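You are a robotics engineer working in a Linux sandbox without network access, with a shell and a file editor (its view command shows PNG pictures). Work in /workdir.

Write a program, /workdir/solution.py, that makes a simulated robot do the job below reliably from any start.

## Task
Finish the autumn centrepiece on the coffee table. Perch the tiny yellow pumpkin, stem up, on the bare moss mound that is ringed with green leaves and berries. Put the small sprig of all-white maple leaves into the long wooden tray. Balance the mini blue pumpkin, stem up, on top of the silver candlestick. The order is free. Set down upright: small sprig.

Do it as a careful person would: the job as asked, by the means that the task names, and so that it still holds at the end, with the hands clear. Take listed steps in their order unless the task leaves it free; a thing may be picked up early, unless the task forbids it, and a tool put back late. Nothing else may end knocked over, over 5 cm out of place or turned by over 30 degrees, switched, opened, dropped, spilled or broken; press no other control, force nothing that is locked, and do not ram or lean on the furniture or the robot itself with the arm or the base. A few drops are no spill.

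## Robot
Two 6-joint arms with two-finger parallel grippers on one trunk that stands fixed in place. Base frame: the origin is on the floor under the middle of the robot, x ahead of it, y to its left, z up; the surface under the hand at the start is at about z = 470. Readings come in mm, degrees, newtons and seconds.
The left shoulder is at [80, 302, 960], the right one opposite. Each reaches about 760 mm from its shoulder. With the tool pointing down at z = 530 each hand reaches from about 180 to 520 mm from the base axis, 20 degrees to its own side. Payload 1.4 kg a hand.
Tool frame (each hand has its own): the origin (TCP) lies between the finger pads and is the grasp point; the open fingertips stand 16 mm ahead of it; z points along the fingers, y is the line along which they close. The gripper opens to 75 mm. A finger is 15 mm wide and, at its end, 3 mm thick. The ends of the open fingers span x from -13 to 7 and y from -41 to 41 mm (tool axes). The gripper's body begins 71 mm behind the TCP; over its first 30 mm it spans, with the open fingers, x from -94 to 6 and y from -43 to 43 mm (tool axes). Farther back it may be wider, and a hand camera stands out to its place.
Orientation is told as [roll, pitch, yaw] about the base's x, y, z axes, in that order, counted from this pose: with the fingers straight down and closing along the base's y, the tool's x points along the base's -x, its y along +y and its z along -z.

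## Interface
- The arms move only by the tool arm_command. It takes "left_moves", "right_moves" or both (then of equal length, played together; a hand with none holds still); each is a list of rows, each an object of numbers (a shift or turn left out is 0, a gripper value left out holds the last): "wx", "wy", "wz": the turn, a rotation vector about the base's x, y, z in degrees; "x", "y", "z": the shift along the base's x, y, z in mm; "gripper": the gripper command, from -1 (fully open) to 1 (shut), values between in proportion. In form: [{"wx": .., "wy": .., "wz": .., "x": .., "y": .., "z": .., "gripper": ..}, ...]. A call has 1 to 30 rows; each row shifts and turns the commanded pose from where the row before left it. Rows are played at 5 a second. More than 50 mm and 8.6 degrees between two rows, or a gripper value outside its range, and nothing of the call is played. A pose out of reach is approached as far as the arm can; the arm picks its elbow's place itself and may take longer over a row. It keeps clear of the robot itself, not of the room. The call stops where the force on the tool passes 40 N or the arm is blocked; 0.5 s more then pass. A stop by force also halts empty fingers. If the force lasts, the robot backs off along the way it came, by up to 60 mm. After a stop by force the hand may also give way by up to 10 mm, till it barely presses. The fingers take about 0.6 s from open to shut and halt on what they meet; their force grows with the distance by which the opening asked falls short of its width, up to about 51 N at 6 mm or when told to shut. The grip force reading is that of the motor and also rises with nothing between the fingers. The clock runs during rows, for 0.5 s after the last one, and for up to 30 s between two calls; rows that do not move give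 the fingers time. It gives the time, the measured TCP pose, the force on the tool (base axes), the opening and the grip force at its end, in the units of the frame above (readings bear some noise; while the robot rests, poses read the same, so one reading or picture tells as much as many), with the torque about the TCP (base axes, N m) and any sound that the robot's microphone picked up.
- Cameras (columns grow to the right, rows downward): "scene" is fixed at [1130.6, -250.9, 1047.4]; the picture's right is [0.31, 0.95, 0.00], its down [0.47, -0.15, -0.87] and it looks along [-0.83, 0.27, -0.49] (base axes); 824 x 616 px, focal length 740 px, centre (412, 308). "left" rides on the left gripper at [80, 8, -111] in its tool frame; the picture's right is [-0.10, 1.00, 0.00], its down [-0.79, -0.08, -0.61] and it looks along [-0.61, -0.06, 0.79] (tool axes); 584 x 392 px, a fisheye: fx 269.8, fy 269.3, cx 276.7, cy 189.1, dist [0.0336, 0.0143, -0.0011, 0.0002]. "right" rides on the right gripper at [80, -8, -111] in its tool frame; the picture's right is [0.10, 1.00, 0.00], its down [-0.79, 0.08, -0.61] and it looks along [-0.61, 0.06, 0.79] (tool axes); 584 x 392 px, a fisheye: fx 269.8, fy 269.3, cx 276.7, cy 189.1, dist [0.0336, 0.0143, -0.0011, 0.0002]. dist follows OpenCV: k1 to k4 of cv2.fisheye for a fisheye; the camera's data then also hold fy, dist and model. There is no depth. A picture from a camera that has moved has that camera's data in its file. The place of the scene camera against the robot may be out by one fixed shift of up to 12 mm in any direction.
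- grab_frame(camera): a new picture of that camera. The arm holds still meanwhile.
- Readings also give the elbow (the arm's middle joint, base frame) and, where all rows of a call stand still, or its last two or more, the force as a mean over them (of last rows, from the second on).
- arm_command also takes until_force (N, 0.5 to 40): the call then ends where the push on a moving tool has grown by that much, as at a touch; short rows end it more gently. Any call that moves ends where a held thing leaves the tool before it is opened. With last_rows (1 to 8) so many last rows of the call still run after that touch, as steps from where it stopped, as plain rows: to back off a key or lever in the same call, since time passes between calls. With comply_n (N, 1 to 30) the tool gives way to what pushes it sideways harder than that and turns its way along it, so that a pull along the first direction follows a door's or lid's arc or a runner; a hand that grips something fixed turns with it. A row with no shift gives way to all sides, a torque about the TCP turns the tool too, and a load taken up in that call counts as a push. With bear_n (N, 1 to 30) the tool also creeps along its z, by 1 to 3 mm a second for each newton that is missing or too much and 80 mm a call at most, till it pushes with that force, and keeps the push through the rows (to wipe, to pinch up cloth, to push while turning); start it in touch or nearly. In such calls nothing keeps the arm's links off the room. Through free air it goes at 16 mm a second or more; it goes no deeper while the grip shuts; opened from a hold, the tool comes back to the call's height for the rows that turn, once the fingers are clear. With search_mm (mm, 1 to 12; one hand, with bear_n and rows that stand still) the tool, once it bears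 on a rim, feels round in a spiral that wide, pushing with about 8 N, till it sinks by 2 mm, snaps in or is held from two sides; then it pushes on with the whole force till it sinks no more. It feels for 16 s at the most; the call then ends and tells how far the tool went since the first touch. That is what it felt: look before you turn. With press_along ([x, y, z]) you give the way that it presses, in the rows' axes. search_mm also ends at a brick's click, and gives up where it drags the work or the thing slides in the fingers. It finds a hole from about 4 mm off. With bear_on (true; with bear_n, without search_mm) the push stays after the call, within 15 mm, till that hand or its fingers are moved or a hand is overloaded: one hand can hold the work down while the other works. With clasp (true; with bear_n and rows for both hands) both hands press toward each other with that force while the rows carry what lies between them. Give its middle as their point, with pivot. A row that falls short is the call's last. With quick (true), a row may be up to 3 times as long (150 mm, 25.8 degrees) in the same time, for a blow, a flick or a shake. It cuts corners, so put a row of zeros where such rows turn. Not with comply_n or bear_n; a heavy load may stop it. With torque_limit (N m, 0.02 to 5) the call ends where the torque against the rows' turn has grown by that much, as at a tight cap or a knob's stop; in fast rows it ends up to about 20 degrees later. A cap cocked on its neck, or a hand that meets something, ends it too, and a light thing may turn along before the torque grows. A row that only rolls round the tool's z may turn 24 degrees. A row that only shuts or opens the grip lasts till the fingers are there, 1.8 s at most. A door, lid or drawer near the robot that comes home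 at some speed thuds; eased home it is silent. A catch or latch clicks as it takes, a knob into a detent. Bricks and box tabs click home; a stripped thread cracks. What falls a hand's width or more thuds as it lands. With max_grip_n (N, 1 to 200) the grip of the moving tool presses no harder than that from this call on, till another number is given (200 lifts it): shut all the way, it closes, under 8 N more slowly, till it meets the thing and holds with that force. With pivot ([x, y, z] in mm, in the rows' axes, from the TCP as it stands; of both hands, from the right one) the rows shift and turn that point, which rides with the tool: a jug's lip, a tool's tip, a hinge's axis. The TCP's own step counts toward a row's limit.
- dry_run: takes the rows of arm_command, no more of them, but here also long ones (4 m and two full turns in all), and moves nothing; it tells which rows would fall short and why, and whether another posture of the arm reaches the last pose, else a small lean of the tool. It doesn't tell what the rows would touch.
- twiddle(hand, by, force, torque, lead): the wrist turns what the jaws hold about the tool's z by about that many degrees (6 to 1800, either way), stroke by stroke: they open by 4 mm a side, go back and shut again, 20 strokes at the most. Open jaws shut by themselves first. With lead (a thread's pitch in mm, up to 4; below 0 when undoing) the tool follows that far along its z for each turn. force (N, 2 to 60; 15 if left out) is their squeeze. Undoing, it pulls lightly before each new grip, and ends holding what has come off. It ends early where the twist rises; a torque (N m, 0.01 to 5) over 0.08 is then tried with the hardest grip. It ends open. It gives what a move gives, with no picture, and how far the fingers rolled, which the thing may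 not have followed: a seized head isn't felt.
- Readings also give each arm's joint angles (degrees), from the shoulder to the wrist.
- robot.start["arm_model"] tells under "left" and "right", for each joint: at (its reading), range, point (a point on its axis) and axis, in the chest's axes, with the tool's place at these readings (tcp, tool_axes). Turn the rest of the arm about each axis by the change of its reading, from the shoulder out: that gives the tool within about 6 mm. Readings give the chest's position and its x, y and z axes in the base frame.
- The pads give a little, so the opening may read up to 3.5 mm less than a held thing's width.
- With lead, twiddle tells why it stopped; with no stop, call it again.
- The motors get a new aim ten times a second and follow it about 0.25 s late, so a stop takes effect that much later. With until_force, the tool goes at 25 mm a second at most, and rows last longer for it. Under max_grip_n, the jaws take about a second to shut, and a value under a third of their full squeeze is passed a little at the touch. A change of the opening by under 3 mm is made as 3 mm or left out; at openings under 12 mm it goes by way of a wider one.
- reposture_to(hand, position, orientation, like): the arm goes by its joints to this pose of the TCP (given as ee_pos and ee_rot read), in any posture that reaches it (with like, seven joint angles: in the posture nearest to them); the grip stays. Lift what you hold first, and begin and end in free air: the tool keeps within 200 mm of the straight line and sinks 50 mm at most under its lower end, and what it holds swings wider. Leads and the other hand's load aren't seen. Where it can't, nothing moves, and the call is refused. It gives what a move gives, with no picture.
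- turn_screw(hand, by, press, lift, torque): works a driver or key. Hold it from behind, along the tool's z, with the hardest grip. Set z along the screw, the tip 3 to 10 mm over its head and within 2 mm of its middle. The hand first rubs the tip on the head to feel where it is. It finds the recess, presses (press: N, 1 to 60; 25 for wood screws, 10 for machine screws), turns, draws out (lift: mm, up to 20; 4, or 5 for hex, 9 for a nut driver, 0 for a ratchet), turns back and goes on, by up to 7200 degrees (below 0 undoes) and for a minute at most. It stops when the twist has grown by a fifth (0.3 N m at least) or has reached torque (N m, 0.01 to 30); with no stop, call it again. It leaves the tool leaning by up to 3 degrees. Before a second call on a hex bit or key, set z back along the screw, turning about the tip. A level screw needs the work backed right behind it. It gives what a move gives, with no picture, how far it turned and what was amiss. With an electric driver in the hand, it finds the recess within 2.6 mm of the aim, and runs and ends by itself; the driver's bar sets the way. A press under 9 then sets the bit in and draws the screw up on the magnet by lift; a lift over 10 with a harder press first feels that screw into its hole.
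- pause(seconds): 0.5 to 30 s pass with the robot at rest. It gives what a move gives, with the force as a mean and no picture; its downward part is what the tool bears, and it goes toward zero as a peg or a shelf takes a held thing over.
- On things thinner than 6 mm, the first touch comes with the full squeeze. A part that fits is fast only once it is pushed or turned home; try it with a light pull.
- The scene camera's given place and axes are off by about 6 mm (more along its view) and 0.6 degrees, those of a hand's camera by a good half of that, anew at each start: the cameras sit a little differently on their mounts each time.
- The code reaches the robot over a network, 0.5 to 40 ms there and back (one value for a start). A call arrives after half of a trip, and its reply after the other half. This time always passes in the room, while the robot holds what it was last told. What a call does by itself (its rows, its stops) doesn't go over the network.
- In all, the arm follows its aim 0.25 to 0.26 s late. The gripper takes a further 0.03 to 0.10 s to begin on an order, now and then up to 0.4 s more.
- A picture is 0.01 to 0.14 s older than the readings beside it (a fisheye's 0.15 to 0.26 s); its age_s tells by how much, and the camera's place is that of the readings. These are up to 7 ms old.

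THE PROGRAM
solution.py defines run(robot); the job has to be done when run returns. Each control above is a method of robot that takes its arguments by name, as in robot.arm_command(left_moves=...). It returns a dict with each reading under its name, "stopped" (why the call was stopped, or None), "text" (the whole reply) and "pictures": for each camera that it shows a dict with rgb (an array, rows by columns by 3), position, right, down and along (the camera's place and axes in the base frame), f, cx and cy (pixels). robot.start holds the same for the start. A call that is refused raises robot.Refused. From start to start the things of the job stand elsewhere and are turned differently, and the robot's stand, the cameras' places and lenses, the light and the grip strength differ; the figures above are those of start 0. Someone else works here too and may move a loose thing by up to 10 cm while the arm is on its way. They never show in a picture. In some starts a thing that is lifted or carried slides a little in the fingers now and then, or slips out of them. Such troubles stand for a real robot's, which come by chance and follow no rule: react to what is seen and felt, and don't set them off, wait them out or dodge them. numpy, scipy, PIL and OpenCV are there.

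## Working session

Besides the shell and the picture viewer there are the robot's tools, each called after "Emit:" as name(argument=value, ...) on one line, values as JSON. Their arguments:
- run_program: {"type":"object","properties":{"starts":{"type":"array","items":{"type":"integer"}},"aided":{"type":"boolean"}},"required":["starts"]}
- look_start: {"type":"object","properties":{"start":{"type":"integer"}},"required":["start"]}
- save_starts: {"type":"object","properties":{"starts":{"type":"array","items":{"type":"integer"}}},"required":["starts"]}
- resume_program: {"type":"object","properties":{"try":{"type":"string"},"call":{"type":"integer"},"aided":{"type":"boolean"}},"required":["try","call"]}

Start 0 reads:
time: 0.0
left_ee_pos: [404.8, 330.8, 836.4]
left_ee_rot: [-0.2, -0.9, -0.6]
left_ft_force: [-0.2, -0.1, 0.5]
left_ft_torque: [0.01, -0.04, 0.0]
left_width: 74.9
left_grasp_force: 0.0
left_joint angles: [-4.6, 31.5, 0.0, 97.5, 50.1, 89.8, -5.1]
left_elbow: [218.1, 312.9, 1185.0]
right_ee_pos: [334.1, -13.7, 830.3]
right_ee_rot: [-0.4, -0.5, 0.3]
right_ft_force: [0.6, -0.5, 0.7]
right_ft_torque: [0.0, 0.0, 0.0]
right_width: 74.9
right_grasp_force: 0.1
right_joint angles: [42.2, 40.6, 0.0, 83.9, 55.4, 90.6, 41.9]
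right_elbow: [202.0, -171.0, 1159.9]
chest position: [0.2, 0.2, 960.0]
chest axes: [[1.0, 0.0, 0.0], [0.0, 1.0, 0.0], [0.0, 0.0, 1.0]]
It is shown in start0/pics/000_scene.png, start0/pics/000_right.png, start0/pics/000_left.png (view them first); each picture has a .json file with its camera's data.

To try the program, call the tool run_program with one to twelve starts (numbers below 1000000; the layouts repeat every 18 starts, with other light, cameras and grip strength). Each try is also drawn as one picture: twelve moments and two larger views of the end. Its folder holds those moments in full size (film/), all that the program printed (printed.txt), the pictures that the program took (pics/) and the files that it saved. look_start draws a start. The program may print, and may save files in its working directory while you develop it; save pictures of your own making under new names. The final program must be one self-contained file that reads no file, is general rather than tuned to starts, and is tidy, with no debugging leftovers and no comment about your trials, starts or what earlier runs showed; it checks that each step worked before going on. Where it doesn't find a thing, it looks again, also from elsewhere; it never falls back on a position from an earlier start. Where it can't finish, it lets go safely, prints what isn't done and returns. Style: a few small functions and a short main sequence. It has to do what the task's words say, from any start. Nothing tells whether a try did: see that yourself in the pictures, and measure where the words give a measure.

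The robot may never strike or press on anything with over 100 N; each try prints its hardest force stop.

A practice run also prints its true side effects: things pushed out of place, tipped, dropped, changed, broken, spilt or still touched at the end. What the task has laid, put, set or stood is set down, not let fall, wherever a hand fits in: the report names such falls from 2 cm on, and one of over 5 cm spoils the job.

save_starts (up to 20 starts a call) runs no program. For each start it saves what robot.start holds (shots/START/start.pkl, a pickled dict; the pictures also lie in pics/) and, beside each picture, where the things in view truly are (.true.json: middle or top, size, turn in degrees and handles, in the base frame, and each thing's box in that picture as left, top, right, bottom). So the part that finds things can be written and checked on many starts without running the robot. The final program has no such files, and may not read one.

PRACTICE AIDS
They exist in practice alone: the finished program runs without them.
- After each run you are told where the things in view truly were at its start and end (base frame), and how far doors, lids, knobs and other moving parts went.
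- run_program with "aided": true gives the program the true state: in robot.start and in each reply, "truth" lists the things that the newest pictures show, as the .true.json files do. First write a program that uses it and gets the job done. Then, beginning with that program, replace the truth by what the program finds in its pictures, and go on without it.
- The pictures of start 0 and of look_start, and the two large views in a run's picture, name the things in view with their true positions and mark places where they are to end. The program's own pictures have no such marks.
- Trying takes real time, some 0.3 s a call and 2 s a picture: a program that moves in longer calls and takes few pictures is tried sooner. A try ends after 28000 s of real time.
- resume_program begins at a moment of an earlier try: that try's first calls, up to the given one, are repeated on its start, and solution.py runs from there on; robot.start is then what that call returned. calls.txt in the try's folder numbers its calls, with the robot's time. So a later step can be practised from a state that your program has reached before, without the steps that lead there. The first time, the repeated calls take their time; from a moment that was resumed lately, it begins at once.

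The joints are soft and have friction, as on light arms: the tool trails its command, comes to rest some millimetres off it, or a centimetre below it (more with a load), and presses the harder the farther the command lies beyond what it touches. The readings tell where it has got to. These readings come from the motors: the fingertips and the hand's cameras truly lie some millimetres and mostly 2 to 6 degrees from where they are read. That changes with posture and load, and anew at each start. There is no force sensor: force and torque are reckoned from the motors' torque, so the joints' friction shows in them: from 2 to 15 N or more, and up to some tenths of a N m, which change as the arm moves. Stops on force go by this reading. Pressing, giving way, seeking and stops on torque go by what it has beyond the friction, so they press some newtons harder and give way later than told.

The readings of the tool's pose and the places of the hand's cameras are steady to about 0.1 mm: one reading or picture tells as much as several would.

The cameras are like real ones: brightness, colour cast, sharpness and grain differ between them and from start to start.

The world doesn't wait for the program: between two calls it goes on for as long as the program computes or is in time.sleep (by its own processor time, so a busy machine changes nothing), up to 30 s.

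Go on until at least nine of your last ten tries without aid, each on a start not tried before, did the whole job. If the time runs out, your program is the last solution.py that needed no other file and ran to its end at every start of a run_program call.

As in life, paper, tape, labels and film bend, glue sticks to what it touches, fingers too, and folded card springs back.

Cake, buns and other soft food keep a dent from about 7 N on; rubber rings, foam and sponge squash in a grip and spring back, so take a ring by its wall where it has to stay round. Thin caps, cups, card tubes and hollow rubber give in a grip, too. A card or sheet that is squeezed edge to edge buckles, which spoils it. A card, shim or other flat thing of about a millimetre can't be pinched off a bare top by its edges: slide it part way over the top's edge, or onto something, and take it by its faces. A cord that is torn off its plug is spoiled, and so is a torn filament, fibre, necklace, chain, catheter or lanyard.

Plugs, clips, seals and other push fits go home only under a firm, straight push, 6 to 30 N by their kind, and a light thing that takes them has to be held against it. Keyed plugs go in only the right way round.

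```bash
cd /workdir; ls -laR . | head -50; cat start0/pics/*.json; nproc; free -g; python3 -c "import cv2, numpy, scipy; print(cv2.__version__, numpy.__version__, scipy.__version__)"; pip list 2>/dev/null
```

```text
.:
total 16
drwxr-xr-x  4 agent agent 4096 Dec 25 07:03 .
drwxr-xr-x 22 root  root  4096 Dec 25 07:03 ..
drwxr-xr-x  2 agent agent 4096 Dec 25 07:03 pics
drwxr-xr-x  3 agent agent 4096 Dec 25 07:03 start0

./pics:
total 8
drwxr-xr-x 2 agent agent 4096 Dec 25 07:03 .
drwxr-xr-x 4 agent agent 4096 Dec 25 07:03 ..

./start0:
total 12
drwxr-xr-x 3 agent agent 4096 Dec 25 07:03 .
drwxr-xr-x 4 agent agent 4096 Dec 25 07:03 ..
drwxr-xr-x 2 agent agent 4096 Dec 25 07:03 pics

./start0/pics:
total 1284
drwxr-xr-x 2 agent agent   4096 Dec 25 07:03 .
drwxr-xr-x 3 agent agent   4096 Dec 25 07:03 ..
-rw-r--r-- 1 agent agent    273 Jan  1  1970 000_left.json
-rw-r--r-- 1 agent agent 323061 Jan  1  1970 000_left.png
-rw-r--r-- 1 agent agent    271 Jan  1  1970 000_right.json
-rw-r--r-- 1 agent agent 291077 Jan  1  1970 000_right.png
-rw-r--r-- 1 agent agent    197 Jan  1  1970 000_scene.json
-rw-r--r-- 1 agent agent 675306 Jan  1  1970 000_scene.png
{"position": [322.9, 339.4, 946.5], "right": [0.1075, 0.9942, -0.0004], "down": [0.7759, -0.0836, 0.6253], "along": [0.6217, -0.0675, -0.7803], "f": 269.8, "cx": 276.7, "cy": 189.1, "fy": 269.3, "dist": [0.0336, 0.0143, -0.0011, 0.0002], "model": "fisheye", "age_s": 0.181}{"position": [252.2, -22.0, 940.1], "right": [-0.1026, 0.9947, -0.007], "down": [0.7809, 0.0849, 0.6189], "along": [0.6163, 0.0581, -0.7854], "f": 269.8, "cx": 276.7, "cy": 189.1, "fy": 269.3, "dist": [0.0336, 0.0143, -0.0011, 0.0002], "model": "fisheye", "age_s": 0.191}{"position": [1130.6, -250.9, 1047.4], "right": [0.3086, 0.9512, 0.0], "down": [0.4697, -0.1524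, -0.8696], "along": [-0.8271, 0.2683, -0.4938], "f": 739.8, "cx": 412.0, "cy": 308.0, "age_s": 0.106}2
               total        used        free      shared  buff/cache   available
Mem:               3           0           3           0           0           3
Swap:              0           0           0
4.12.0 2.3.5 1.16.1
```

View /workdir/start0/pics/000_scene.png

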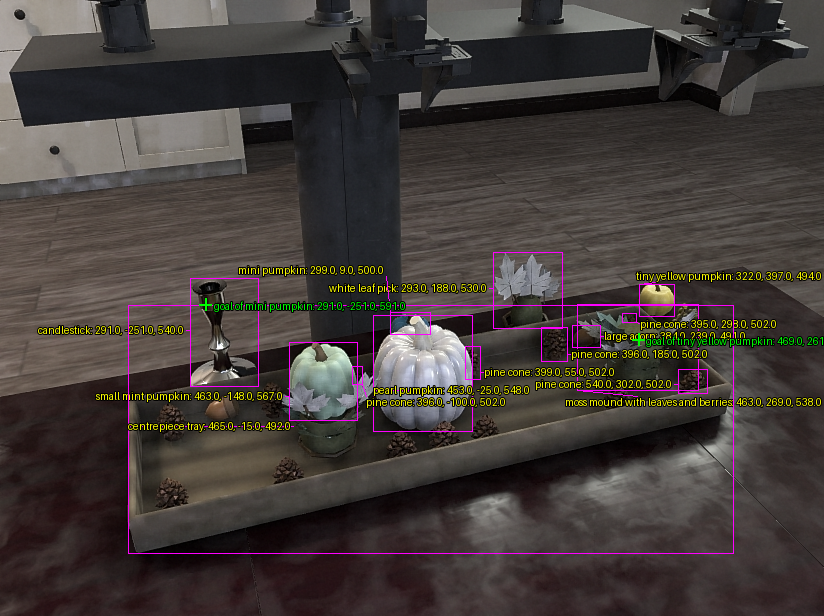

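View /workdir/start0/pics/000_right.png

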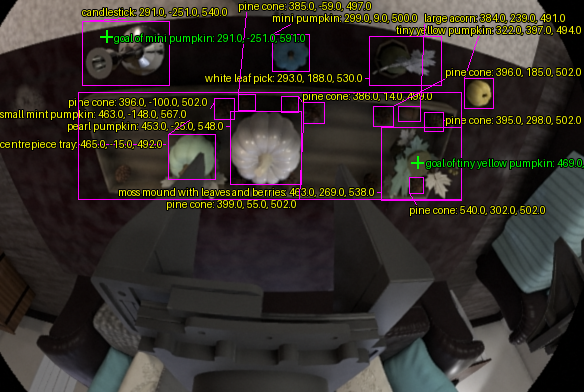

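View /workdir/start0/pics/000_left.png

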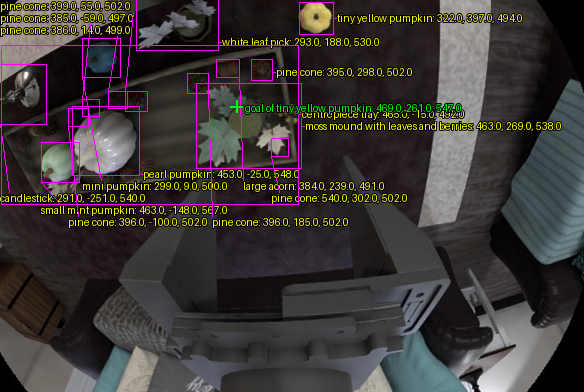

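Emit:
save_starts(starts=[0,1,2,3,4,5,6,7,8,9,10,11,12,13,14,15,16,17])

```text
shots/0: start.pkl, pics/000_scene.true.json, pics/000_right.true.json, pics/000_left.true.json
shots/1: start.pkl, pics/000_scene.true.json, pics/000_right.true.json, pics/000_left.true.json
shots/2: start.pkl, pics/000_scene.true.json, pics/000_right.true.json, pics/000_left.true.json
shots/3: start.pkl, pics/000_scene.true.json, pics/000_right.true.json, pics/000_left.true.json
shots/4: start.pkl, pics/000_scene.true.json, pics/000_right.true.json, pics/000_left.true.json
shots/5: start.pkl, pics/000_scene.true.json, pics/000_right.true.json, pics/000_left.true.json
shots/6: start.pkl, pics/000_scene.true.json, pics/000_right.true.json, pics/000_left.true.json
shots/7: start.pkl, pics/000_scene.true.json, pics/000_right.true.json, pics/000_left.true.json
shots/8: start.pkl, pics/000_scene.true.json, pics/000_right.true.json, pics/000_left.true.json
shots/9: start.pkl, pics/000_scene.true.json, pics/000_right.true.json, pics/000_left.true.json
shots/10: start.pkl, pics/000_scene.true.json, pics/000_right.true.json, pics/000_left.true.json
shots/11: start.pkl, pics/000_scene.true.json, pics/000_right.true.json, pics/000_left.true.json
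shots/12: start.pkl, pics/000_scene.true.json, pics/000_right.true.json, pics/000_left.true.json
shots/13: start.pkl, pics/000_scene.true.json, pics/000_right.true.json, pics/000_left.true.json
shots/14: start.pkl, pics/000_scene.true.json, pics/000_right.true.json, pics/000_left.true.json
shots/15: start.pkl, pics/000_scene.true.json, pics/000_right.true.json, pics/000_left.true.json
shots/16: start.pkl, pics/000_scene.true.json, pics/000_right.true.json, pics/000_left.true.json
shots/17: start.pkl, pics/000_scene.true.json, pics/000_right.true.json, pics/000_left.true.json
```

```bash
cd /workdir; ls shots/0 shots/0/pics; cat shots/0/pics/000_scene.true.json; echo; python3 -c "
import pickle
d=pickle.load(open('shots/0/start.pkl','rb'))
for k,v in d.items():
    if k=='pictures':
        for c,p in v.items(): print(c,{a:(b if a!='rgb' else b.shape) for a,b in p.items()})
    else: print(k,v)
"
```

```text
shots/0:
pics
start.pkl

shots/0/pics:
000_left.json
000_left.png
000_left.true.json
000_right.json
000_right.png
000_right.true.json
000_scene.json
000_scene.png
000_scene.true.json
{"time_s": 0.0, "things": [{"name": "tiny yellow pumpkin", "centre": [322.0, 397.0, 494.0], "size": [50.0, 51.0, 48.0], "yaw": 176.0, "tilt": 0, "foot_top_z": [470.0, 518.0], "box": [639, 284, 674, 316]}, {"name": "moss mound with leaves and berries", "centre": [463.0, 269.0, 538.0], "size": [168.0, 123.0, 122.0], "yaw": -90.0, "tilt": 0, "foot_top_z": [477.0, 599.0], "box": [577, 304, 698, 390]}, {"name": "white leaf pick", "centre": [293.0, 188.0, 530.0], "size": [127.0, 78.0, 123.0], "yaw": 100.0, "tilt": 0, "foot_top_z": [469.0, 592.0], "box": [493, 252, 562, 328]}, {"name": "mini pumpkin", "centre": [299.0, 9.0, 500.0], "size": [58.0, 57.0, 59.0], "yaw": -13.0, "tilt": 0, "foot_top_z":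 [470.0, 529.0], "box": [390, 312, 430, 334]}, {"name": "candlestick", "centre": [291.0, -251.0, 540.0], "size": [90.0, 90.0, 140.0], "yaw": -171.0, "tilt": 0, "foot_top_z": [470.0, 610.0], "box": [190, 278, 258, 386]}, {"name": "pearl pumpkin", "centre": [453.0, -25.0, 548.0], "size": [115.0, 115.0, 139.0], "yaw": -90.0, "tilt": 0, "foot_top_z": [478.0, 617.0], "box": [373, 315, 472, 431]}, {"name": "small mint pumpkin", "centre": [463.0, -148.0, 567.0], "size": [72.0, 72.0, 88.0], "yaw": -90.0, "tilt": 0, "foot_top_z": [523.0, 611.0], "box": [289, 342, 357, 420]}, {"name": "pine cone", "centre": [395.0, 298.0, 502.0], "size": [34.0, 34.0, 47.0], "yaw": 160.0, "tilt": 0, "foot_top_z": [478.0, 525.0], "box": [622, 313, 636, 322]}, {"name": "pine cone", "centre": [386.0, 14.0, 499.0], "size": [31.0, 31.0, 41.0], "yaw": -90.0, "tilt": 0, "foot_top_z": [478.0, 519.0]}, {"name": "pine cone", "centre": [385.0, -59.0, 497.0], "size": [29.0, 28.0, 39.0], "yaw": -40.0, "tilt": 0, "foot_top_z": [478.0, 517.0]}, {"name": "pine cone", "centre": [396.0, -100.0, 502.0], "size": [34.0, 34.0, 47.0], "yaw": 10.0, "tilt": 0, "foot_top_z": [478.0, 525.0], "box": [352, 366, 362, 384]}, {"name": "pine cone", "centre": [399.0, 55.0, 502.0], "size": [33.0, 34.0, 47.0], "yaw": -40.0, "tilt": 0, "foot_top_z": [478.0, 525.0], "box": [465, 346, 480, 379]}, {"name": "large acorn", "centre": [384.0, 239.0, 491.0], "size": [30.0, 30.0, 39.0], "yaw": 53.0, "tilt": 101, "foot_top_z": [470.0, 511.0], "box": [572, 325, 600, 347]}, {"name": "pine cone", "centre": [540.0, 302.0, 502.0], "size": [34.0, 35.0, 47.0], "yaw": 50.0, "tilt": 0, "foot_top_z": [478.0, 525.0], "box": [678, 369, 707, 393]}, {"name": "pine cone", "centre": [396.0, 185.0, 502.0], "size": [35.0, 34.0, 47.0], "yaw": -90.0, "tilt": 0, "foot_top_z":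 [478.0, 525.0], "box": [541, 327, 567, 361]}, {"name": "centrepiece tray", "centre": [465.0, -15.0, 492.0], "size": [700.0, 210.0, 45.0], "yaw": -90.0, "tilt": 0, "foot_top_z": [470.0, 515.0], "box": [128, 305, 733, 553]}]}
stopped None
text time: 0.0
left_ee_pos: [404.8, 330.8, 836.4]
left_ee_rot: [-0.2, -0.9, -0.6]
left_ft_force: [-0.2, -0.1, 0.5]
left_ft_torque: [0.01, -0.04, 0.0]
left_width: 74.9
left_grasp_force: 0.0
left_joint angles: [-4.6, 31.5, 0.0, 97.5, 50.1, 89.8, -5.1]
left_elbow: [218.1, 312.9, 1185.0]
right_ee_pos: [334.1, -13.7, 830.3]
right_ee_rot: [-0.4, -0.5, 0.3]
right_ft_force: [0.6, -0.5, 0.7]
right_ft_torque: [0.0, 0.0, 0.0]
right_width: 74.9
right_grasp_force: 0.1
right_joint angles: [42.2, 40.6, 0.0, 83.9, 55.4, 90.6, 41.9]
right_elbow: [202.0, -171.0, 1159.9]
chest position: [0.2, 0.2, 960.0]
chest axes: [[1.0, 0.0, 0.0], [0.0, 1.0, 0.0], [0.0, 0.0, 1.0]]
time 0.0
left_ee_pos [404.8, 330.8, 836.4]
left_ee_rot [-0.2, -0.9, -0.6]
left_ft_force [-0.2, -0.1, 0.5]
left_ft_torque [0.01, -0.04, 0.0]
left_width 74.9
left_grasp_force 0.0
left_joint angles [-4.6, 31.5, 0.0, 97.5, 50.1, 89.8, -5.1]
left_elbow [218.1, 312.9, 1185.0]
right_ee_pos [334.1, -13.7, 830.3]
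right_ee_rot [-0.4, -0.5, 0.3]
right_ft_force [0.6, -0.5, 0.7]
right_ft_torque [0.0, 0.0, 0.0]
right_width 74.9
right_grasp_force 0.1
right_joint angles [42.2, 40.6, 0.0, 83.9, 55.4, 90.6, 41.9]
right_elbow [202.0, -171.0, 1159.9]
chest position [0.2, 0.2, 960.0]
chest axes [[1.0, 0.0, 0.0], [0.0, 1.0, 0.0], [0.0, 0.0, 1.0]]
scene {'position': array([1130.6, -250.9, 1047.4]), 'right': array([0.3086, 0.9512, 0.    ]), 'down': array([ 0.4697, -0.1524, -0.8696]), 'along': array([-0.8271,  0.2683, -0.4938]), 'f': 739.8, 'cx': 412.0, 'cy': 308.0, 'age_s': 0.106, 'rgb': (616, 824, 3)}
right {'position': array([252.2, -22. , 940.1]), 'right': array([-0.1026,  0.9947, -0.007 ]), 'down': array([0.7809, 0.0849, 0.6189]), 'along': array([ 0.6163,  0.0581, -0.7854]), 'f': 269.8, 'cx': 276.7, 'cy': 189.1, 'fy': 269.3, 'dist': array([ 0.0336,  0.0143, -0.0011,  0.0002]), 'model': 'fisheye', 'age_s': 0.191, 'rgb': (392, 584, 3)}
left {'position': array([322.9, 339.4, 946.5]), 'right': array([ 1.075e-01,  9.942e-01, -4.000e-04]), 'down': array([ 0.7759, -0.0836,  0.6253]), 'along': array([ 0.6217, -0.0675, -0.7803]), 'f': 269.8, 'cx': 276.7, 'cy': 189.1, 'fy': 269.3, 'dist': array([ 0.0336,  0.0143, -0.0011,  0.0002]), 'model': 'fisheye', 'age_s': 0.181, 'rgb': (392, 584, 3)}
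arm_model {'left': {'at': [-4.57, 31.54, 0.0, 97.48, 50.1, 89.77, -5.14], 'range': [[-148.0, 173.0], [-88.0, 118.0], [0.0, 0.0], [2.0, 175.0], [-88.0, 88.0], [2.0, 178.0], [-118.0, 118.0]], 'point': [[60.0, 300.0, -40.9], [79.9, 301.6, 0.0], [79.9, 301.6, 0.0], [217.6, 312.6, 225.0], [445.0, 330.8, 117.4], [485.5, 334.0, 44.0], [446.7, 330.8, 8.1]], 'axis': [[0.0, 0.0, -1.0], [-0.0797, 0.9968, 0.0], [0.0, 0.0, 0.0], [-0.0797, 0.9968, 0.0], [-0.0797, 0.9968, 0.0], [0.9967, 0.0797, 0.0153], [-0.0156, 0.0028, 0.9999]], 'slides': [False, False, False, False, False, False, False], 'tcp': [404.7, 330.8, -123.6], 'tool_axes': [[-0.9998, 0.0099, -0.0156], [0.0099, 0.9999, -0.0027], [0.0156, -0.0028, -0.9999]]}, 'right': {'at': [42.24, 40.63, 0.0, 83.88, 55.41, 90.6, 41.94], 'range': [[-148.0, 173.0], [-88.0, 118.0], [0.0, 0.0], [2.0, 175.0], [-88.0, 88.0], [2.0, 178.0], [-118.0, 118.0]], 'point': [[60.0, -300.0, -40.9], [74.8, -286.5, 0.0], [74.8, -286.5, 0.0], [202.1, -171.0, 200.4], [376.7, -12.4, 111.0], [406.0, 14.2, 37.0], [377.0, -12.6, 1.7]], 'axis': [[0.0, 0.0, 1.0], [-0.6723, 0.7403, 0.0], [0.0, 0.0, 0.0], [-0.6723, 0.7403, 0.0], [-0.6723, 0.7403, 0.0], [-0.7403, -0.6723, -0.0013], [0.008, -0.0068, -0.9999]], 'slides': [False, False, False, False, False, False, False], 'tcp': [334.1, -13.7, -129.7], 'tool_axes': [[-1.0, -0.0053, -0.008], [-0.0053, 1.0, -0.0069], [0.008, -0.0068, -0.9999]]}}
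```

```bash
cd /workdir; cat > /workdir/dev_list.py <<'E'
import json,pickle
for s in range(18):
    d=pickle.load(open(f'shots/{s}/start.pkl','rb'))
    print('==',s,d['left_ee_pos'],d['right_ee_pos'],d['chest position'],d['pictures']['scene']['position'],d['pictures']['scene']['along'],d['pictures']['scene']['f'])
    seen={}
    for c in ['scene','left','right']:
        for t in json.load(open(f'shots/{s}/pics/000_{c}.true.json'))['things']:
            seen[(t['name'],tuple(t['centre']))]=t
    for k,t in seen.items():
        if 'cone' in t['name'] or 'acorn' in t['name']: continue
        print('   %-36s'%t['name'],t['centre'],t['size'],t['yaw'],t['tilt'],t['foot_top_z'])
E
python3 dev_list.py
python3 -c "
from PIL import Image
for k in range(3):
    W=Image.new('RGB',(824*2,616*3))
    for i in range(6):
        W.paste(Image.open(f'shots/{k*6+i}/pics/000_scene.png'),((i%2)*824,(i//2)*616))
    W.save(f'pics/scenes{k}.png')
"
```

```text
== 0 [404.8, 330.8, 836.4] [334.1, -13.7, 830.3] [0.2, 0.2, 960.0] [1130.6 -250.9 1047.4] [-0.8271  0.2683 -0.4938] 739.8
   tiny yellow pumpkin                  [322.0, 397.0, 494.0] [50.0, 51.0, 48.0] 176.0 0 [470.0, 518.0]
   moss mound with leaves and berries   [463.0, 269.0, 538.0] [168.0, 123.0, 122.0] -90.0 0 [477.0, 599.0]
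   white leaf pick                      [293.0, 188.0, 530.0] [127.0, 78.0, 123.0] 100.0 0 [469.0, 592.0]
   mini pumpkin                         [299.0, 9.0, 500.0] [58.0, 57.0, 59.0] -13.0 0 [470.0, 529.0]
   candlestick                          [291.0, -251.0, 540.0] [90.0, 90.0, 140.0] -171.0 0 [470.0, 610.0]
   pearl pumpkin                        [453.0, -25.0, 548.0] [115.0, 115.0, 139.0] -90.0 0 [478.0, 617.0]
   small mint pumpkin                   [463.0, -148.0, 567.0] [72.0, 72.0, 88.0] -90.0 0 [523.0, 611.0]
   centrepiece tray                     [465.0, -15.0, 492.0] [700.0, 210.0, 45.0] -90.0 0 [470.0, 515.0]
== 1 [367.3, 222.4, 795.3] [388.1, -66.9, 828.5] [0.0, -0.0, 960.0] [1148.   451.1  981.7] [-0.7823 -0.5246 -0.3358] 790.7Traceback (most recent call last):
  File "/workdir/dev_list.py", line 8, in <module>
    seen[(t['name'],tuple(t['centre']))]=t
                          ~^^^^^^^^^^
KeyError: 'centre'
```

View /workdir/pics/scenes0.png

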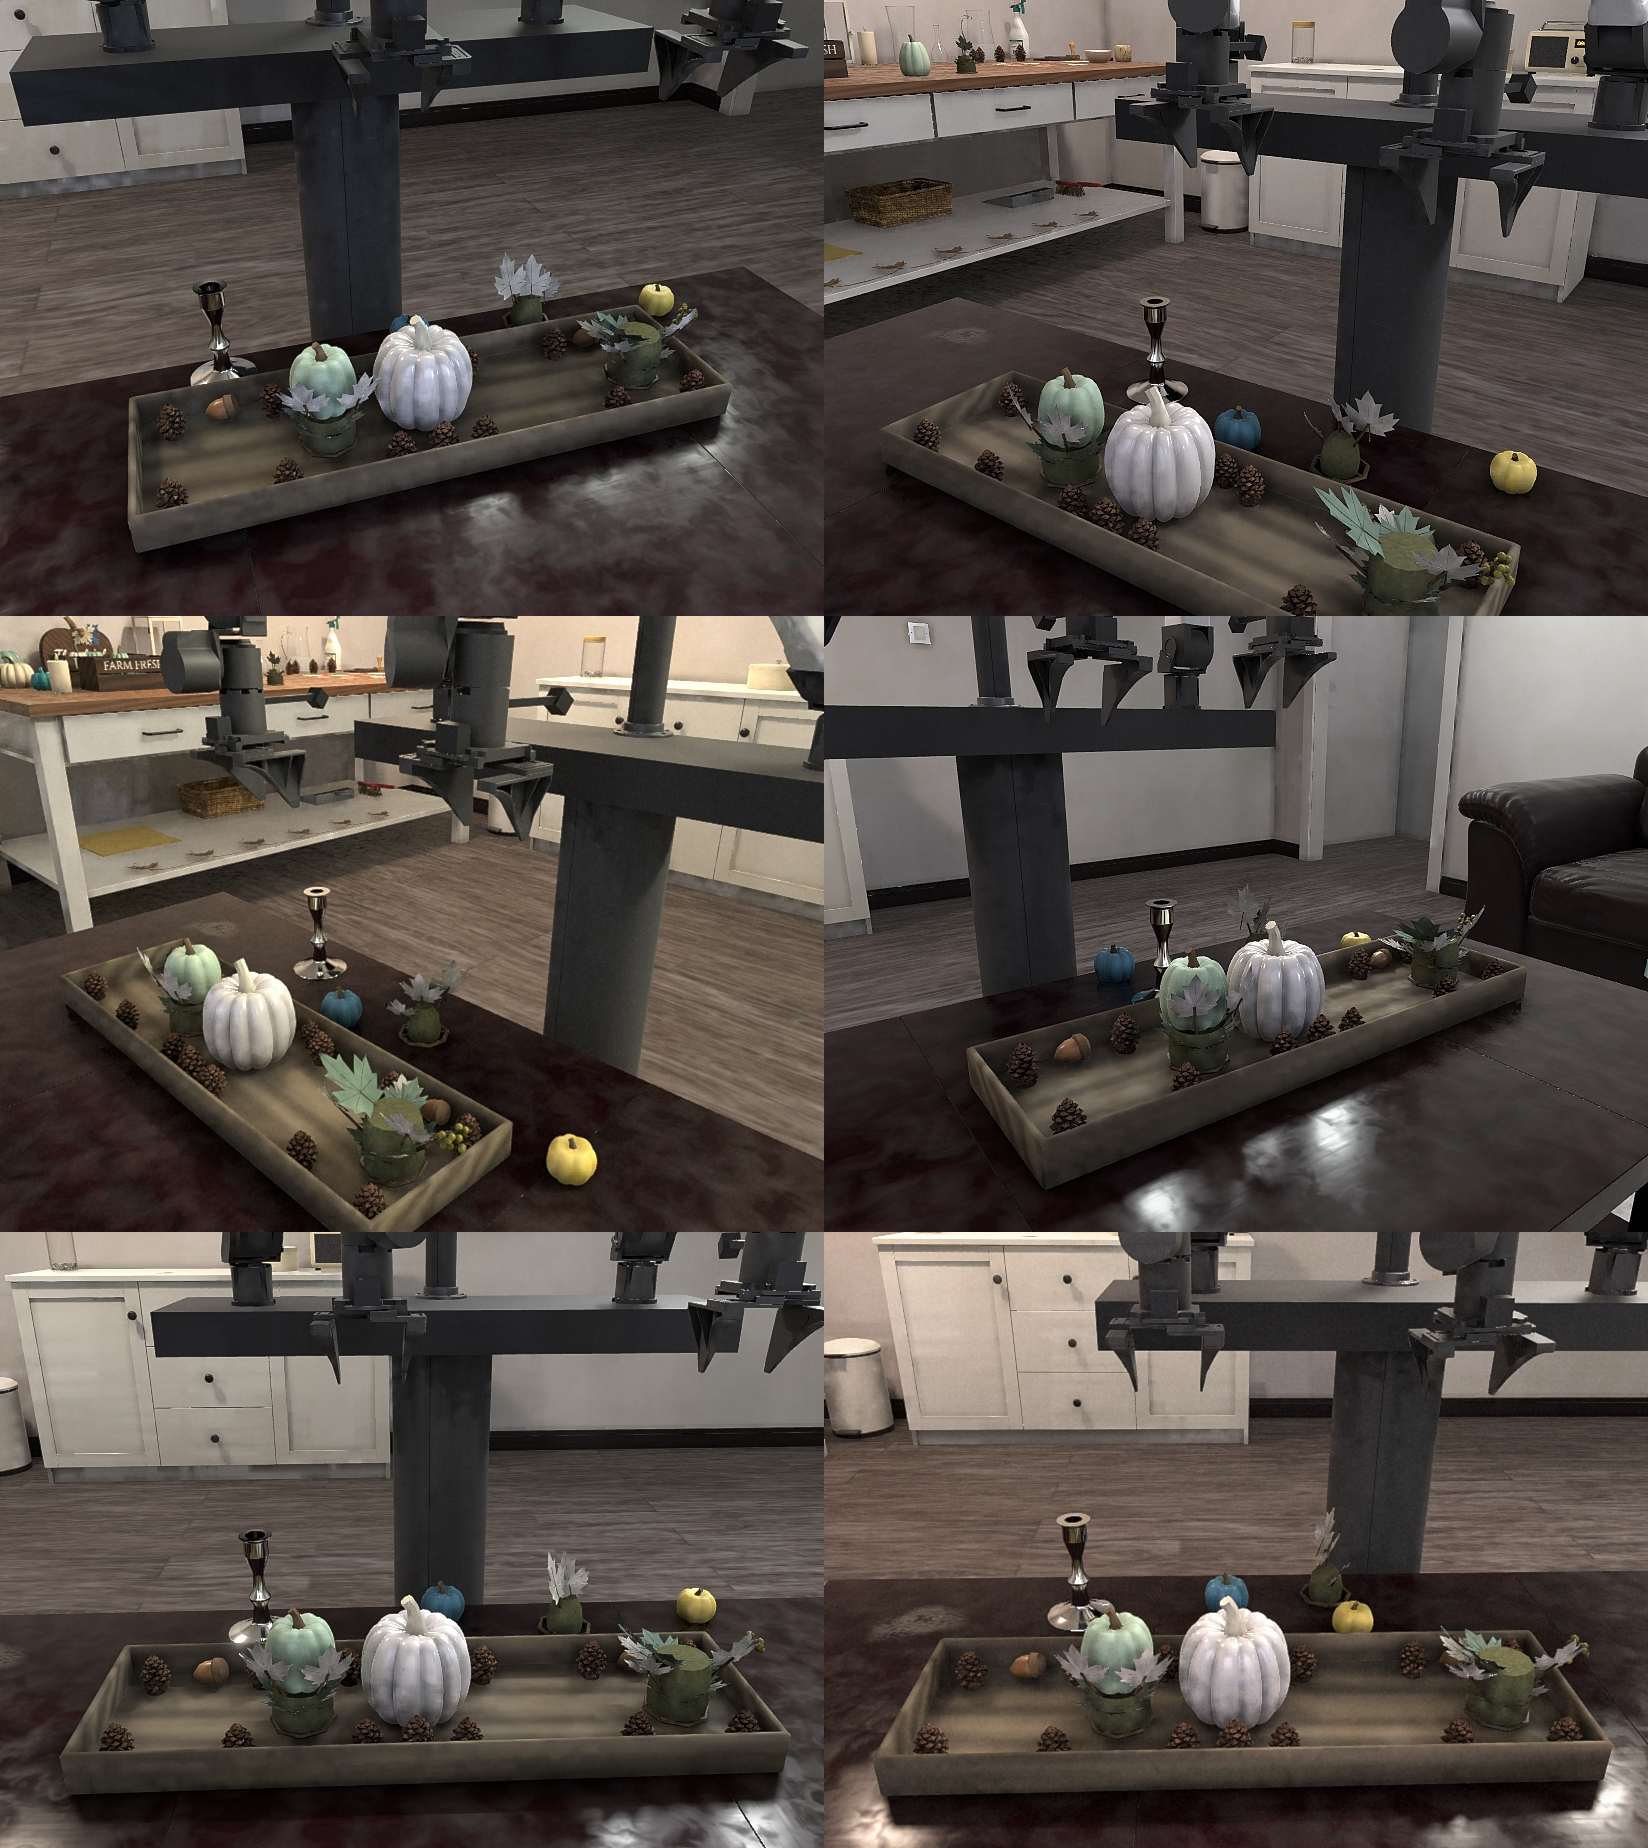

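```bash
cd /workdir; mkdir -p dev; rm dev_list.py; cat > dev/list.py <<'E'
import json,pickle
for s in range(18):
    d=pickle.load(open(f'shots/{s}/start.pkl','rb'))
    print('==',s,d['left_ee_pos'],d['right_ee_pos'],d['pictures']['scene']['position'],d['pictures']['scene']['f'])
    seen={}
    for c in ['scene','left','right']:
        for t in json.load(open(f'shots/{s}/pics/000_{c}.true.json'))['things']:
            if 'centre' not in t:
                continue
            seen[(t['name'],tuple(t['centre']))]=t
    for k,t in sorted(seen.items()):
        if not any(w in t['name'] for w in ['tiny yellow','moss mound with leaves and','white leaf pick','mini pumpkin','candlestick','centrepiece tray']): continue
        print('   %-12s'%t['name'][:12],[int(x) for x in t['centre']],[int(x) for x in t['size']],t['yaw'],t['foot_top_z'])
E
python3 dev/list.py; python3 -c "
import json
for t in json.load(open('shots/1/pics/000_scene.true.json'))['things']: print(t)" | cut -c1-200 | head -40
```

```text
== 0 [404.8, 330.8, 836.4] [334.1, -13.7, 830.3] [1130.6 -250.9 1047.4] 739.8
   candlestick  [291, -251, 540] [90, 90, 140] -171.0 [470.0, 610.0]
   centrepiece  [465, -15, 492] [700, 210, 45] -90.0 [470.0, 515.0]
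   mini pumpkin [299, 9, 500] [58, 57, 59] -13.0 [470.0, 529.0]
   moss mound w [463, 269, 538] [168, 123, 122] -90.0 [477.0, 599.0]
   tiny yellow  [322, 397, 494] [50, 51, 48] 176.0 [470.0, 518.0]
   white leaf p [293, 188, 530] [127, 78, 123] 100.0 [469.0, 592.0]
== 1 [367.3, 222.4, 795.3] [388.1, -66.9, 828.5] [1148.   451.1  981.7] 790.7
   candlestick  [347, -208, 540] [90, 90, 140] 23.0 [470.0, 610.0]
   mini pumpkin [411, -27, 500] [58, 57, 59] 39.0 [470.0, 529.0]
   moss mound w [579, 272, 538] [168, 123, 122] -90.0 [477.0, 599.0]
   tiny yellow  [307, 287, 494] [50, 51, 48] -11.0 [470.0, 518.0]
   white leaf p [388, 111, 530] [127, 78, 123] -97.0 [469.0, 592.0]
== 2 [390.0, 62.6, 812.1] [428.2, -292.1, 791.6] [1012.2  538.1 1010.8] 715.3
   candlestick  [332, -339, 540] [90, 90, 140] 20.0 [470.0, 610.0]
   mini pumpkin [422, -177, 500] [58, 57, 59] -101.0 [470.0, 529.0]
   moss mound w [579, 108, 538] [168, 123, 122] -90.0 [477.0, 599.0]
   tiny yellow  [456, 236, 494] [50, 51, 48] -114.0 [470.0, 518.0]
   white leaf p [358, -64, 530] [127, 78, 123] -35.0 [469.0, 592.0]
== 3 [266.0, 331.8, 874.7] [273.5, 10.5, 851.9] [1156.7 -385.5  843.1] 683.1
   candlestick  [399, 51, 540] [90, 90, 140] -74.0 [470.0, 610.0]
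   mini pumpkin [285, 33, 500] [58, 57, 59] -50.0 [470.0, 529.0]
   moss mound w [579, 401, 538] [168, 123, 122] -90.0 [477.0, 599.0]
   tiny yellow  [429, 395, 494] [50, 51, 48] -115.0 [470.0, 518.0]
   white leaf p [341, 257, 530] [127, 78, 123] 8.0 [469.0, 592.0]
== 4 [441.6, 303.1, 829.8] [374.7, -120.4, 809.4] [1330.5 -109.8  982.2] 781.8
   candlestick  [409, -269, 540] [90, 90, 140] -23.0 [470.0, 610.0]
   mini pumpkin [384, -27, 500] [58, 57, 59] -66.0 [470.0, 529.0]
   moss mound w [615, 219, 538] [168, 123, 122] -90.0 [477.0, 599.0]
   tiny yellow  [396, 319, 494] [50, 51, 48] 39.0 [470.0, 518.0]
   white leaf p [421, 130, 530] [127, 78, 123] 140.0 [469.0, 592.0]
== 5 [335.6, -10.2, 796.3] [285.2, -334.3, 785.1] [1221.2 -289.1 1007.2] 774.1
   candlestick  [302, -459, 540] [90, 90, 140] -40.0 [470.0, 610.0]
   mini pumpkin [294, -264, 500] [58, 57, 59] -86.0 [470.0, 529.0]
   moss mound w [529, 32, 538] [168, 123, 122] -90.0 [477.0, 599.0]
   tiny yellow  [356, -103, 494] [50, 51, 48] 88.0 [470.0, 518.0]
   white leaf p [252, -124, 530] [127, 78, 123] 0.0 [469.0, 592.0]
== 6 [390.8, 157.1, 869.1] [358.7, -167.6, 789.3] [1093.1  570.4  830.2] 712.8
   candlestick  [333, -184, 540] [90, 90, 140] 118.0 [470.0, 610.0]
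   mini pumpkin [456, -82, 500] [58, 57, 59] -38.0 [470.0, 529.0]
   moss mound w [634, 169, 538] [168, 123, 122] -90.0 [477.0, 599.0]
   tiny yellow  [366, 237, 494] [50, 51, 48] -132.0 [470.0, 518.0]
   white leaf p [337, 71, 530] [127, 78, 123] 116.0 [469.0, 592.0]
== 7 [378.8, 270.3, 783.3] [385.8, -77.6, 834.5] [1065.3 -595.5  966.7] 643.4
   candlestick  [433, -166, 540] [90, 90, 140] -115.0 [470.0, 610.0]
   mini pumpkin [362, 38, 500] [58, 57, 59] -19.0 [470.0, 529.0]
   moss mound w [629, 308, 538] [168, 123, 122] -90.0 [477.0, 599.0]
   tiny yellow  [429, 336, 494] [50, 51, 48] -94.0 [470.0, 518.0]
   white leaf p [338, 189, 530] [127, 78, 123] 86.0 [469.0, 592.0]
== 8 [331.5, 52.3, 812.0] [382.5, -374.8, 827.2] [1135.5  823.1 1049.8] 846.2
   candlestick  [247, -286, 540] [90, 90, 140] -164.0 [470.0, 610.0]
   mini pumpkin [369, -263, 500] [58, 57, 59] 58.0 [470.0, 529.0]
   moss mound w [529, 29, 538] [168, 123, 122] -90.0 [477.0, 599.0]
   tiny yellow  [365, 165, 494] [50, 51, 48] -44.0 [470.0, 518.0]
   white leaf p [346, -132, 530] [127, 78, 123] -106.0 [469.0, 592.0]
== 9 [360.4, 249.3, 858.8] [379.2, -108.7, 882.5] [1042.  -740.2  996.4] 620.1
   candlestick  [388, -247, 540] [90, 90, 140] -126.0 [470.0, 610.0]
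   mini pumpkin [408, 32, 500] [58, 57, 59] 140.0 [470.0, 529.0]
   moss mound w [679, 218, 538] [168, 123, 122] -90.0 [477.0, 599.0]
   tiny yellow  [383, 289, 494] [50, 51, 48] 144.0 [470.0, 518.0]
   white leaf p [416, 172, 530] [127, 78, 123] 92.0 [469.0, 592.0]
== 10 [338.4, 206.7, 813.3] [377.5, -111.8, 864.9] [1076.6 -677.1  912.6] 644.6
   candlestick  [351, -283, 540] [90, 90, 140] 34.0 [470.0, 610.0]
   mini pumpkin [345, -105, 500] [58, 57, 59] 67.0 [470.0, 529.0]
   moss mound w [612, 219, 538] [168, 123, 122] -90.0 [477.0, 599.0]
   tiny yellow  [359, 284, 494] [50, 51, 48] -87.0 [470.0, 518.0]
   white leaf p [335, 149, 530] [127, 78, 123] 75.0 [469.0, 592.0]
== 11 [276.5, 345.1, 842.0] [270.1, 29.4, 815.6] [1143.9 -253.3  918.4] 671.7
   candlestick  [298, -43, 540] [90, 90, 140] 127.0 [470.0, 610.0]
   mini pumpkin [301, 167, 500] [58, 57, 59] 175.0 [470.0, 529.0]
   moss mound w [529, 433, 538] [168, 123, 122] -90.0 [477.0, 599.0]
   tiny yellow  [256, 435, 494] [50, 51, 48] -25.0 [470.0, 518.0]
   white leaf p [296, 324, 530] [127, 78, 123] -16.0 [469.0, 592.0]
== 12 [357.1, 173.0, 843.6] [433.9, -204.0, 792.5] [1198.5  877.  1075. ] 846.2
   candlestick  [327, -321, 540] [90, 90, 140] 98.0 [470.0, 610.0]
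   mini pumpkin [337, -103, 500] [58, 57, 59] -70.0 [470.0, 529.0]
   moss mound w [546, 219, 538] [168, 123, 122] -90.0 [477.0, 599.0]
   tiny yellow  [390, 307, 494] [50, 51, 48] -62.0 [470.0, 518.0]
   white leaf p [344, 37, 530] [127, 78, 123] -156.0 [469.0, 592.0]
== 13 [412.4, 247.6, 806.5] [376.8, -117.1, 880.9] [1182.6  584.9  910.1] 726.0
   candlestick  [410, -220, 540] [90, 90, 140] 138.0 [470.0, 610.0]
   mini pumpkin [333, -90, 500] [58, 57, 59] 41.0 [470.0, 529.0]
   moss mound w [616, 269, 538] [168, 123, 122] -90.0 [477.0, 599.0]
   tiny yellow  [383, 394, 494] [50, 51, 48] 58.0 [470.0, 518.0]
   white leaf p [367, 41, 530] [127, 78, 123] 53.0 [469.0, 592.0]
== 14 [272.2, -30.0, 824.8] [382.5, -353.5, 858.6] [1128.8 -671.9 1068.1] 642.8
   candlestick  [345, -427, 540] [90, 90, 140] -38.0 [470.0, 610.0]
   mini pumpkin [299, -287, 500] [58, 57, 59] -119.0 [470.0, 529.0]
   moss mound w [579, 20, 538] [168, 123, 122] -90.0 [477.0, 599.0]
   tiny yellow  [268, 26, 494] [50, 51, 48] -43.0 [470.0, 518.0]
   white leaf p [326, -161, 530] [127, 78, 123] 42.0 [469.0, 592.0]
== 15 [434.5, 279.1, 867.7] [381.5, -98.7, 841.9] [ 974.5 -722.5  864.7] 652.1
   candlestick  [412, -214, 540] [90, 90, 140] 94.0 [470.0, 610.0]
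   mini pumpkin [453, -110, 500] [58, 57, 59] -169.0 [470.0, 529.0]
   moss mound w [629, 295, 538] [168, 123, 122] -90.0 [477.0, 599.0]
   tiny yellow  [333, 208, 494] [50, 51, 48] -160.0 [470.0, 518.0]
   white leaf p [438, 255, 530] [127, 78, 123] -80.0 [469.0, 592.0]
== 16 [295.0, 362.5, 856.0] [267.9, 44.4, 879.5] [ 947.1  769.9 1018.4] 777.0
   candlestick  [237, 25, 540] [90, 90, 140] -50.0 [470.0, 610.0]
   mini pumpkin [353, 173, 500] [58, 57, 59] 36.0 [470.0, 529.0]
   moss mound w [529, 414, 538] [168, 123, 122] -90.0 [477.0, 599.0]
   tiny yellow  [245, 372, 494] [50, 51, 48] 65.0 [470.0, 518.0]
   white leaf p [344, 351, 530] [127, 78, 123] 78.0 [469.0, 592.0]
== 17 [273.1, 320.8, 884.5] [272.8, 0.9, 869.4] [1036.9 -475.1  992.1] 609.1
   candlestick  [297, 16, 540] [90, 90, 140] 121.0 [470.0, 610.0]
   mini pumpkin [277, 132, 500] [58, 57, 59] 174.0 [470.0, 529.0]
   moss mound w [579, 396, 538] [168, 123, 122] -90.0 [477.0, 599.0]
   tiny yellow  [297, 446, 494] [50, 51, 48] 163.0 [470.0, 518.0]
   white leaf p [329, 314, 530] [127, 78, 123] 7.0 [469.0, 592.0]
{'name': 'tiny yellow pumpkin', 'centre': [307.0, 287.0, 494.0], 'size': [50.0, 51.0, 48.0], 'yaw': -11.0, 'tilt': 0, 'foot_top_z': [470.0, 518.0], 'box': [666, 451, 713, 494]}
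{'name': 'moss mound with leaves and berries', 'centre': [579.0, 272.0, 538.0], 'size': [168.0, 123.0, 122.0], 'yaw': -90.0, 'tilt': 0, 'foot_top_z': [477.0, 599.0], 'box': [489, 485, 691, 616]}
{'name': 'white leaf pick', 'centre': [388.0, 111.0, 530.0], 'size': [127.0, 78.0, 123.0], 'yaw': -97.0, 'tilt': 0, 'foot_top_z': [469.0, 592.0], 'box': [477, 391, 575, 485]}
{'name': 'centre tray', 'top': [581.0, -12.0, 478.0], 'size': [684.0, 194.0], 'yaw': -90.0}
{'name': 'mini pumpkin', 'centre': [411.0, -27.0, 500.0], 'size': [58.0, 57.0, 59.0], 'yaw': 39.0, 'tilt': 0, 'foot_top_z': [470.0, 529.0], 'box': [391, 405, 437, 451]}
{'name': 'candlestick', 'centre': [347.0, -208.0, 540.0], 'size': [90.0, 90.0, 140.0], 'yaw': 23.0, 'tilt': 0, 'foot_top_z': [470.0, 610.0], 'box': [302, 296, 364, 406]}
{'name': 'large acorn', 'centre': [500.0, 242.0, 491.0], 'size': [30.0, 30.0, 39.0], 'yaw': 53.0, 'tilt': 101, 'foot_top_z': [470.0, 511.0], 'box': [591, 530, 611, 546]}
{'name': 'pine cone', 'centre': [512.0, 188.0, 502.0], 'size': [35.0, 34.0, 47.0], 'yaw': -90.0, 'tilt': 0, 'foot_top_z': [478.0, 525.0], 'box': [518, 502, 552, 548]}
{'name': 'small mint pumpkin', 'centre': [579.0, -145.0, 567.0], 'size': [72.0, 72.0, 88.0], 'yaw': -90.0, 'tilt': 0, 'foot_top_z': [523.0, 611.0], 'box': [214, 367, 280, 448]}
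{'name': 'pine cone', 'centre': [511.0, 301.0, 502.0], 'size': [34.0, 34.0, 47.0], 'yaw': 160.0, 'tilt': 0, 'foot_top_z': [478.0, 525.0], 'box': [631, 540, 664, 590]}
{'name': 'pearl pumpkin', 'centre': [569.0, -22.0, 548.0], 'size': [115.0, 115.0, 139.0], 'yaw': -90.0, 'tilt': 0, 'foot_top_z': [478.0, 617.0], 'box': [280, 386, 391, 522]}
{'name': 'pine cone', 'centre': [501.0, -56.0, 497.0], 'size': [29.0, 28.0, 39.0], 'yaw': -40.0, 'tilt': 0, 'foot_top_z': [478.0, 517.0]}
{'name': 'pine cone', 'centre': [512.0, -97.0, 502.0], 'size': [34.0, 34.0, 47.0], 'yaw': 10.0, 'tilt': 0, 'foot_top_z': [478.0, 525.0]}
{'name': 'pine cone', 'centre': [502.0, 17.0, 499.0], 'size': [31.0, 31.0, 41.0], 'yaw': -90.0, 'tilt': 0, 'foot_top_z': [478.0, 519.0], 'box': [390, 453, 415, 489]}
{'name': 'pine cone', 'centre': [515.0, 58.0, 502.0], 'size': [33.0, 34.0, 47.0], 'yaw': -40.0, 'tilt': 0, 'foot_top_z': [478.0, 525.0], 'box': [410, 465, 441, 508]}
{'name': 'pine cone', 'centre': [515.0, -197.0, 502.0], 'size': [35.0, 33.0, 47.0], 'yaw': 60.0, 'tilt': 0, 'foot_top_z': [478.0, 525.0]}
```

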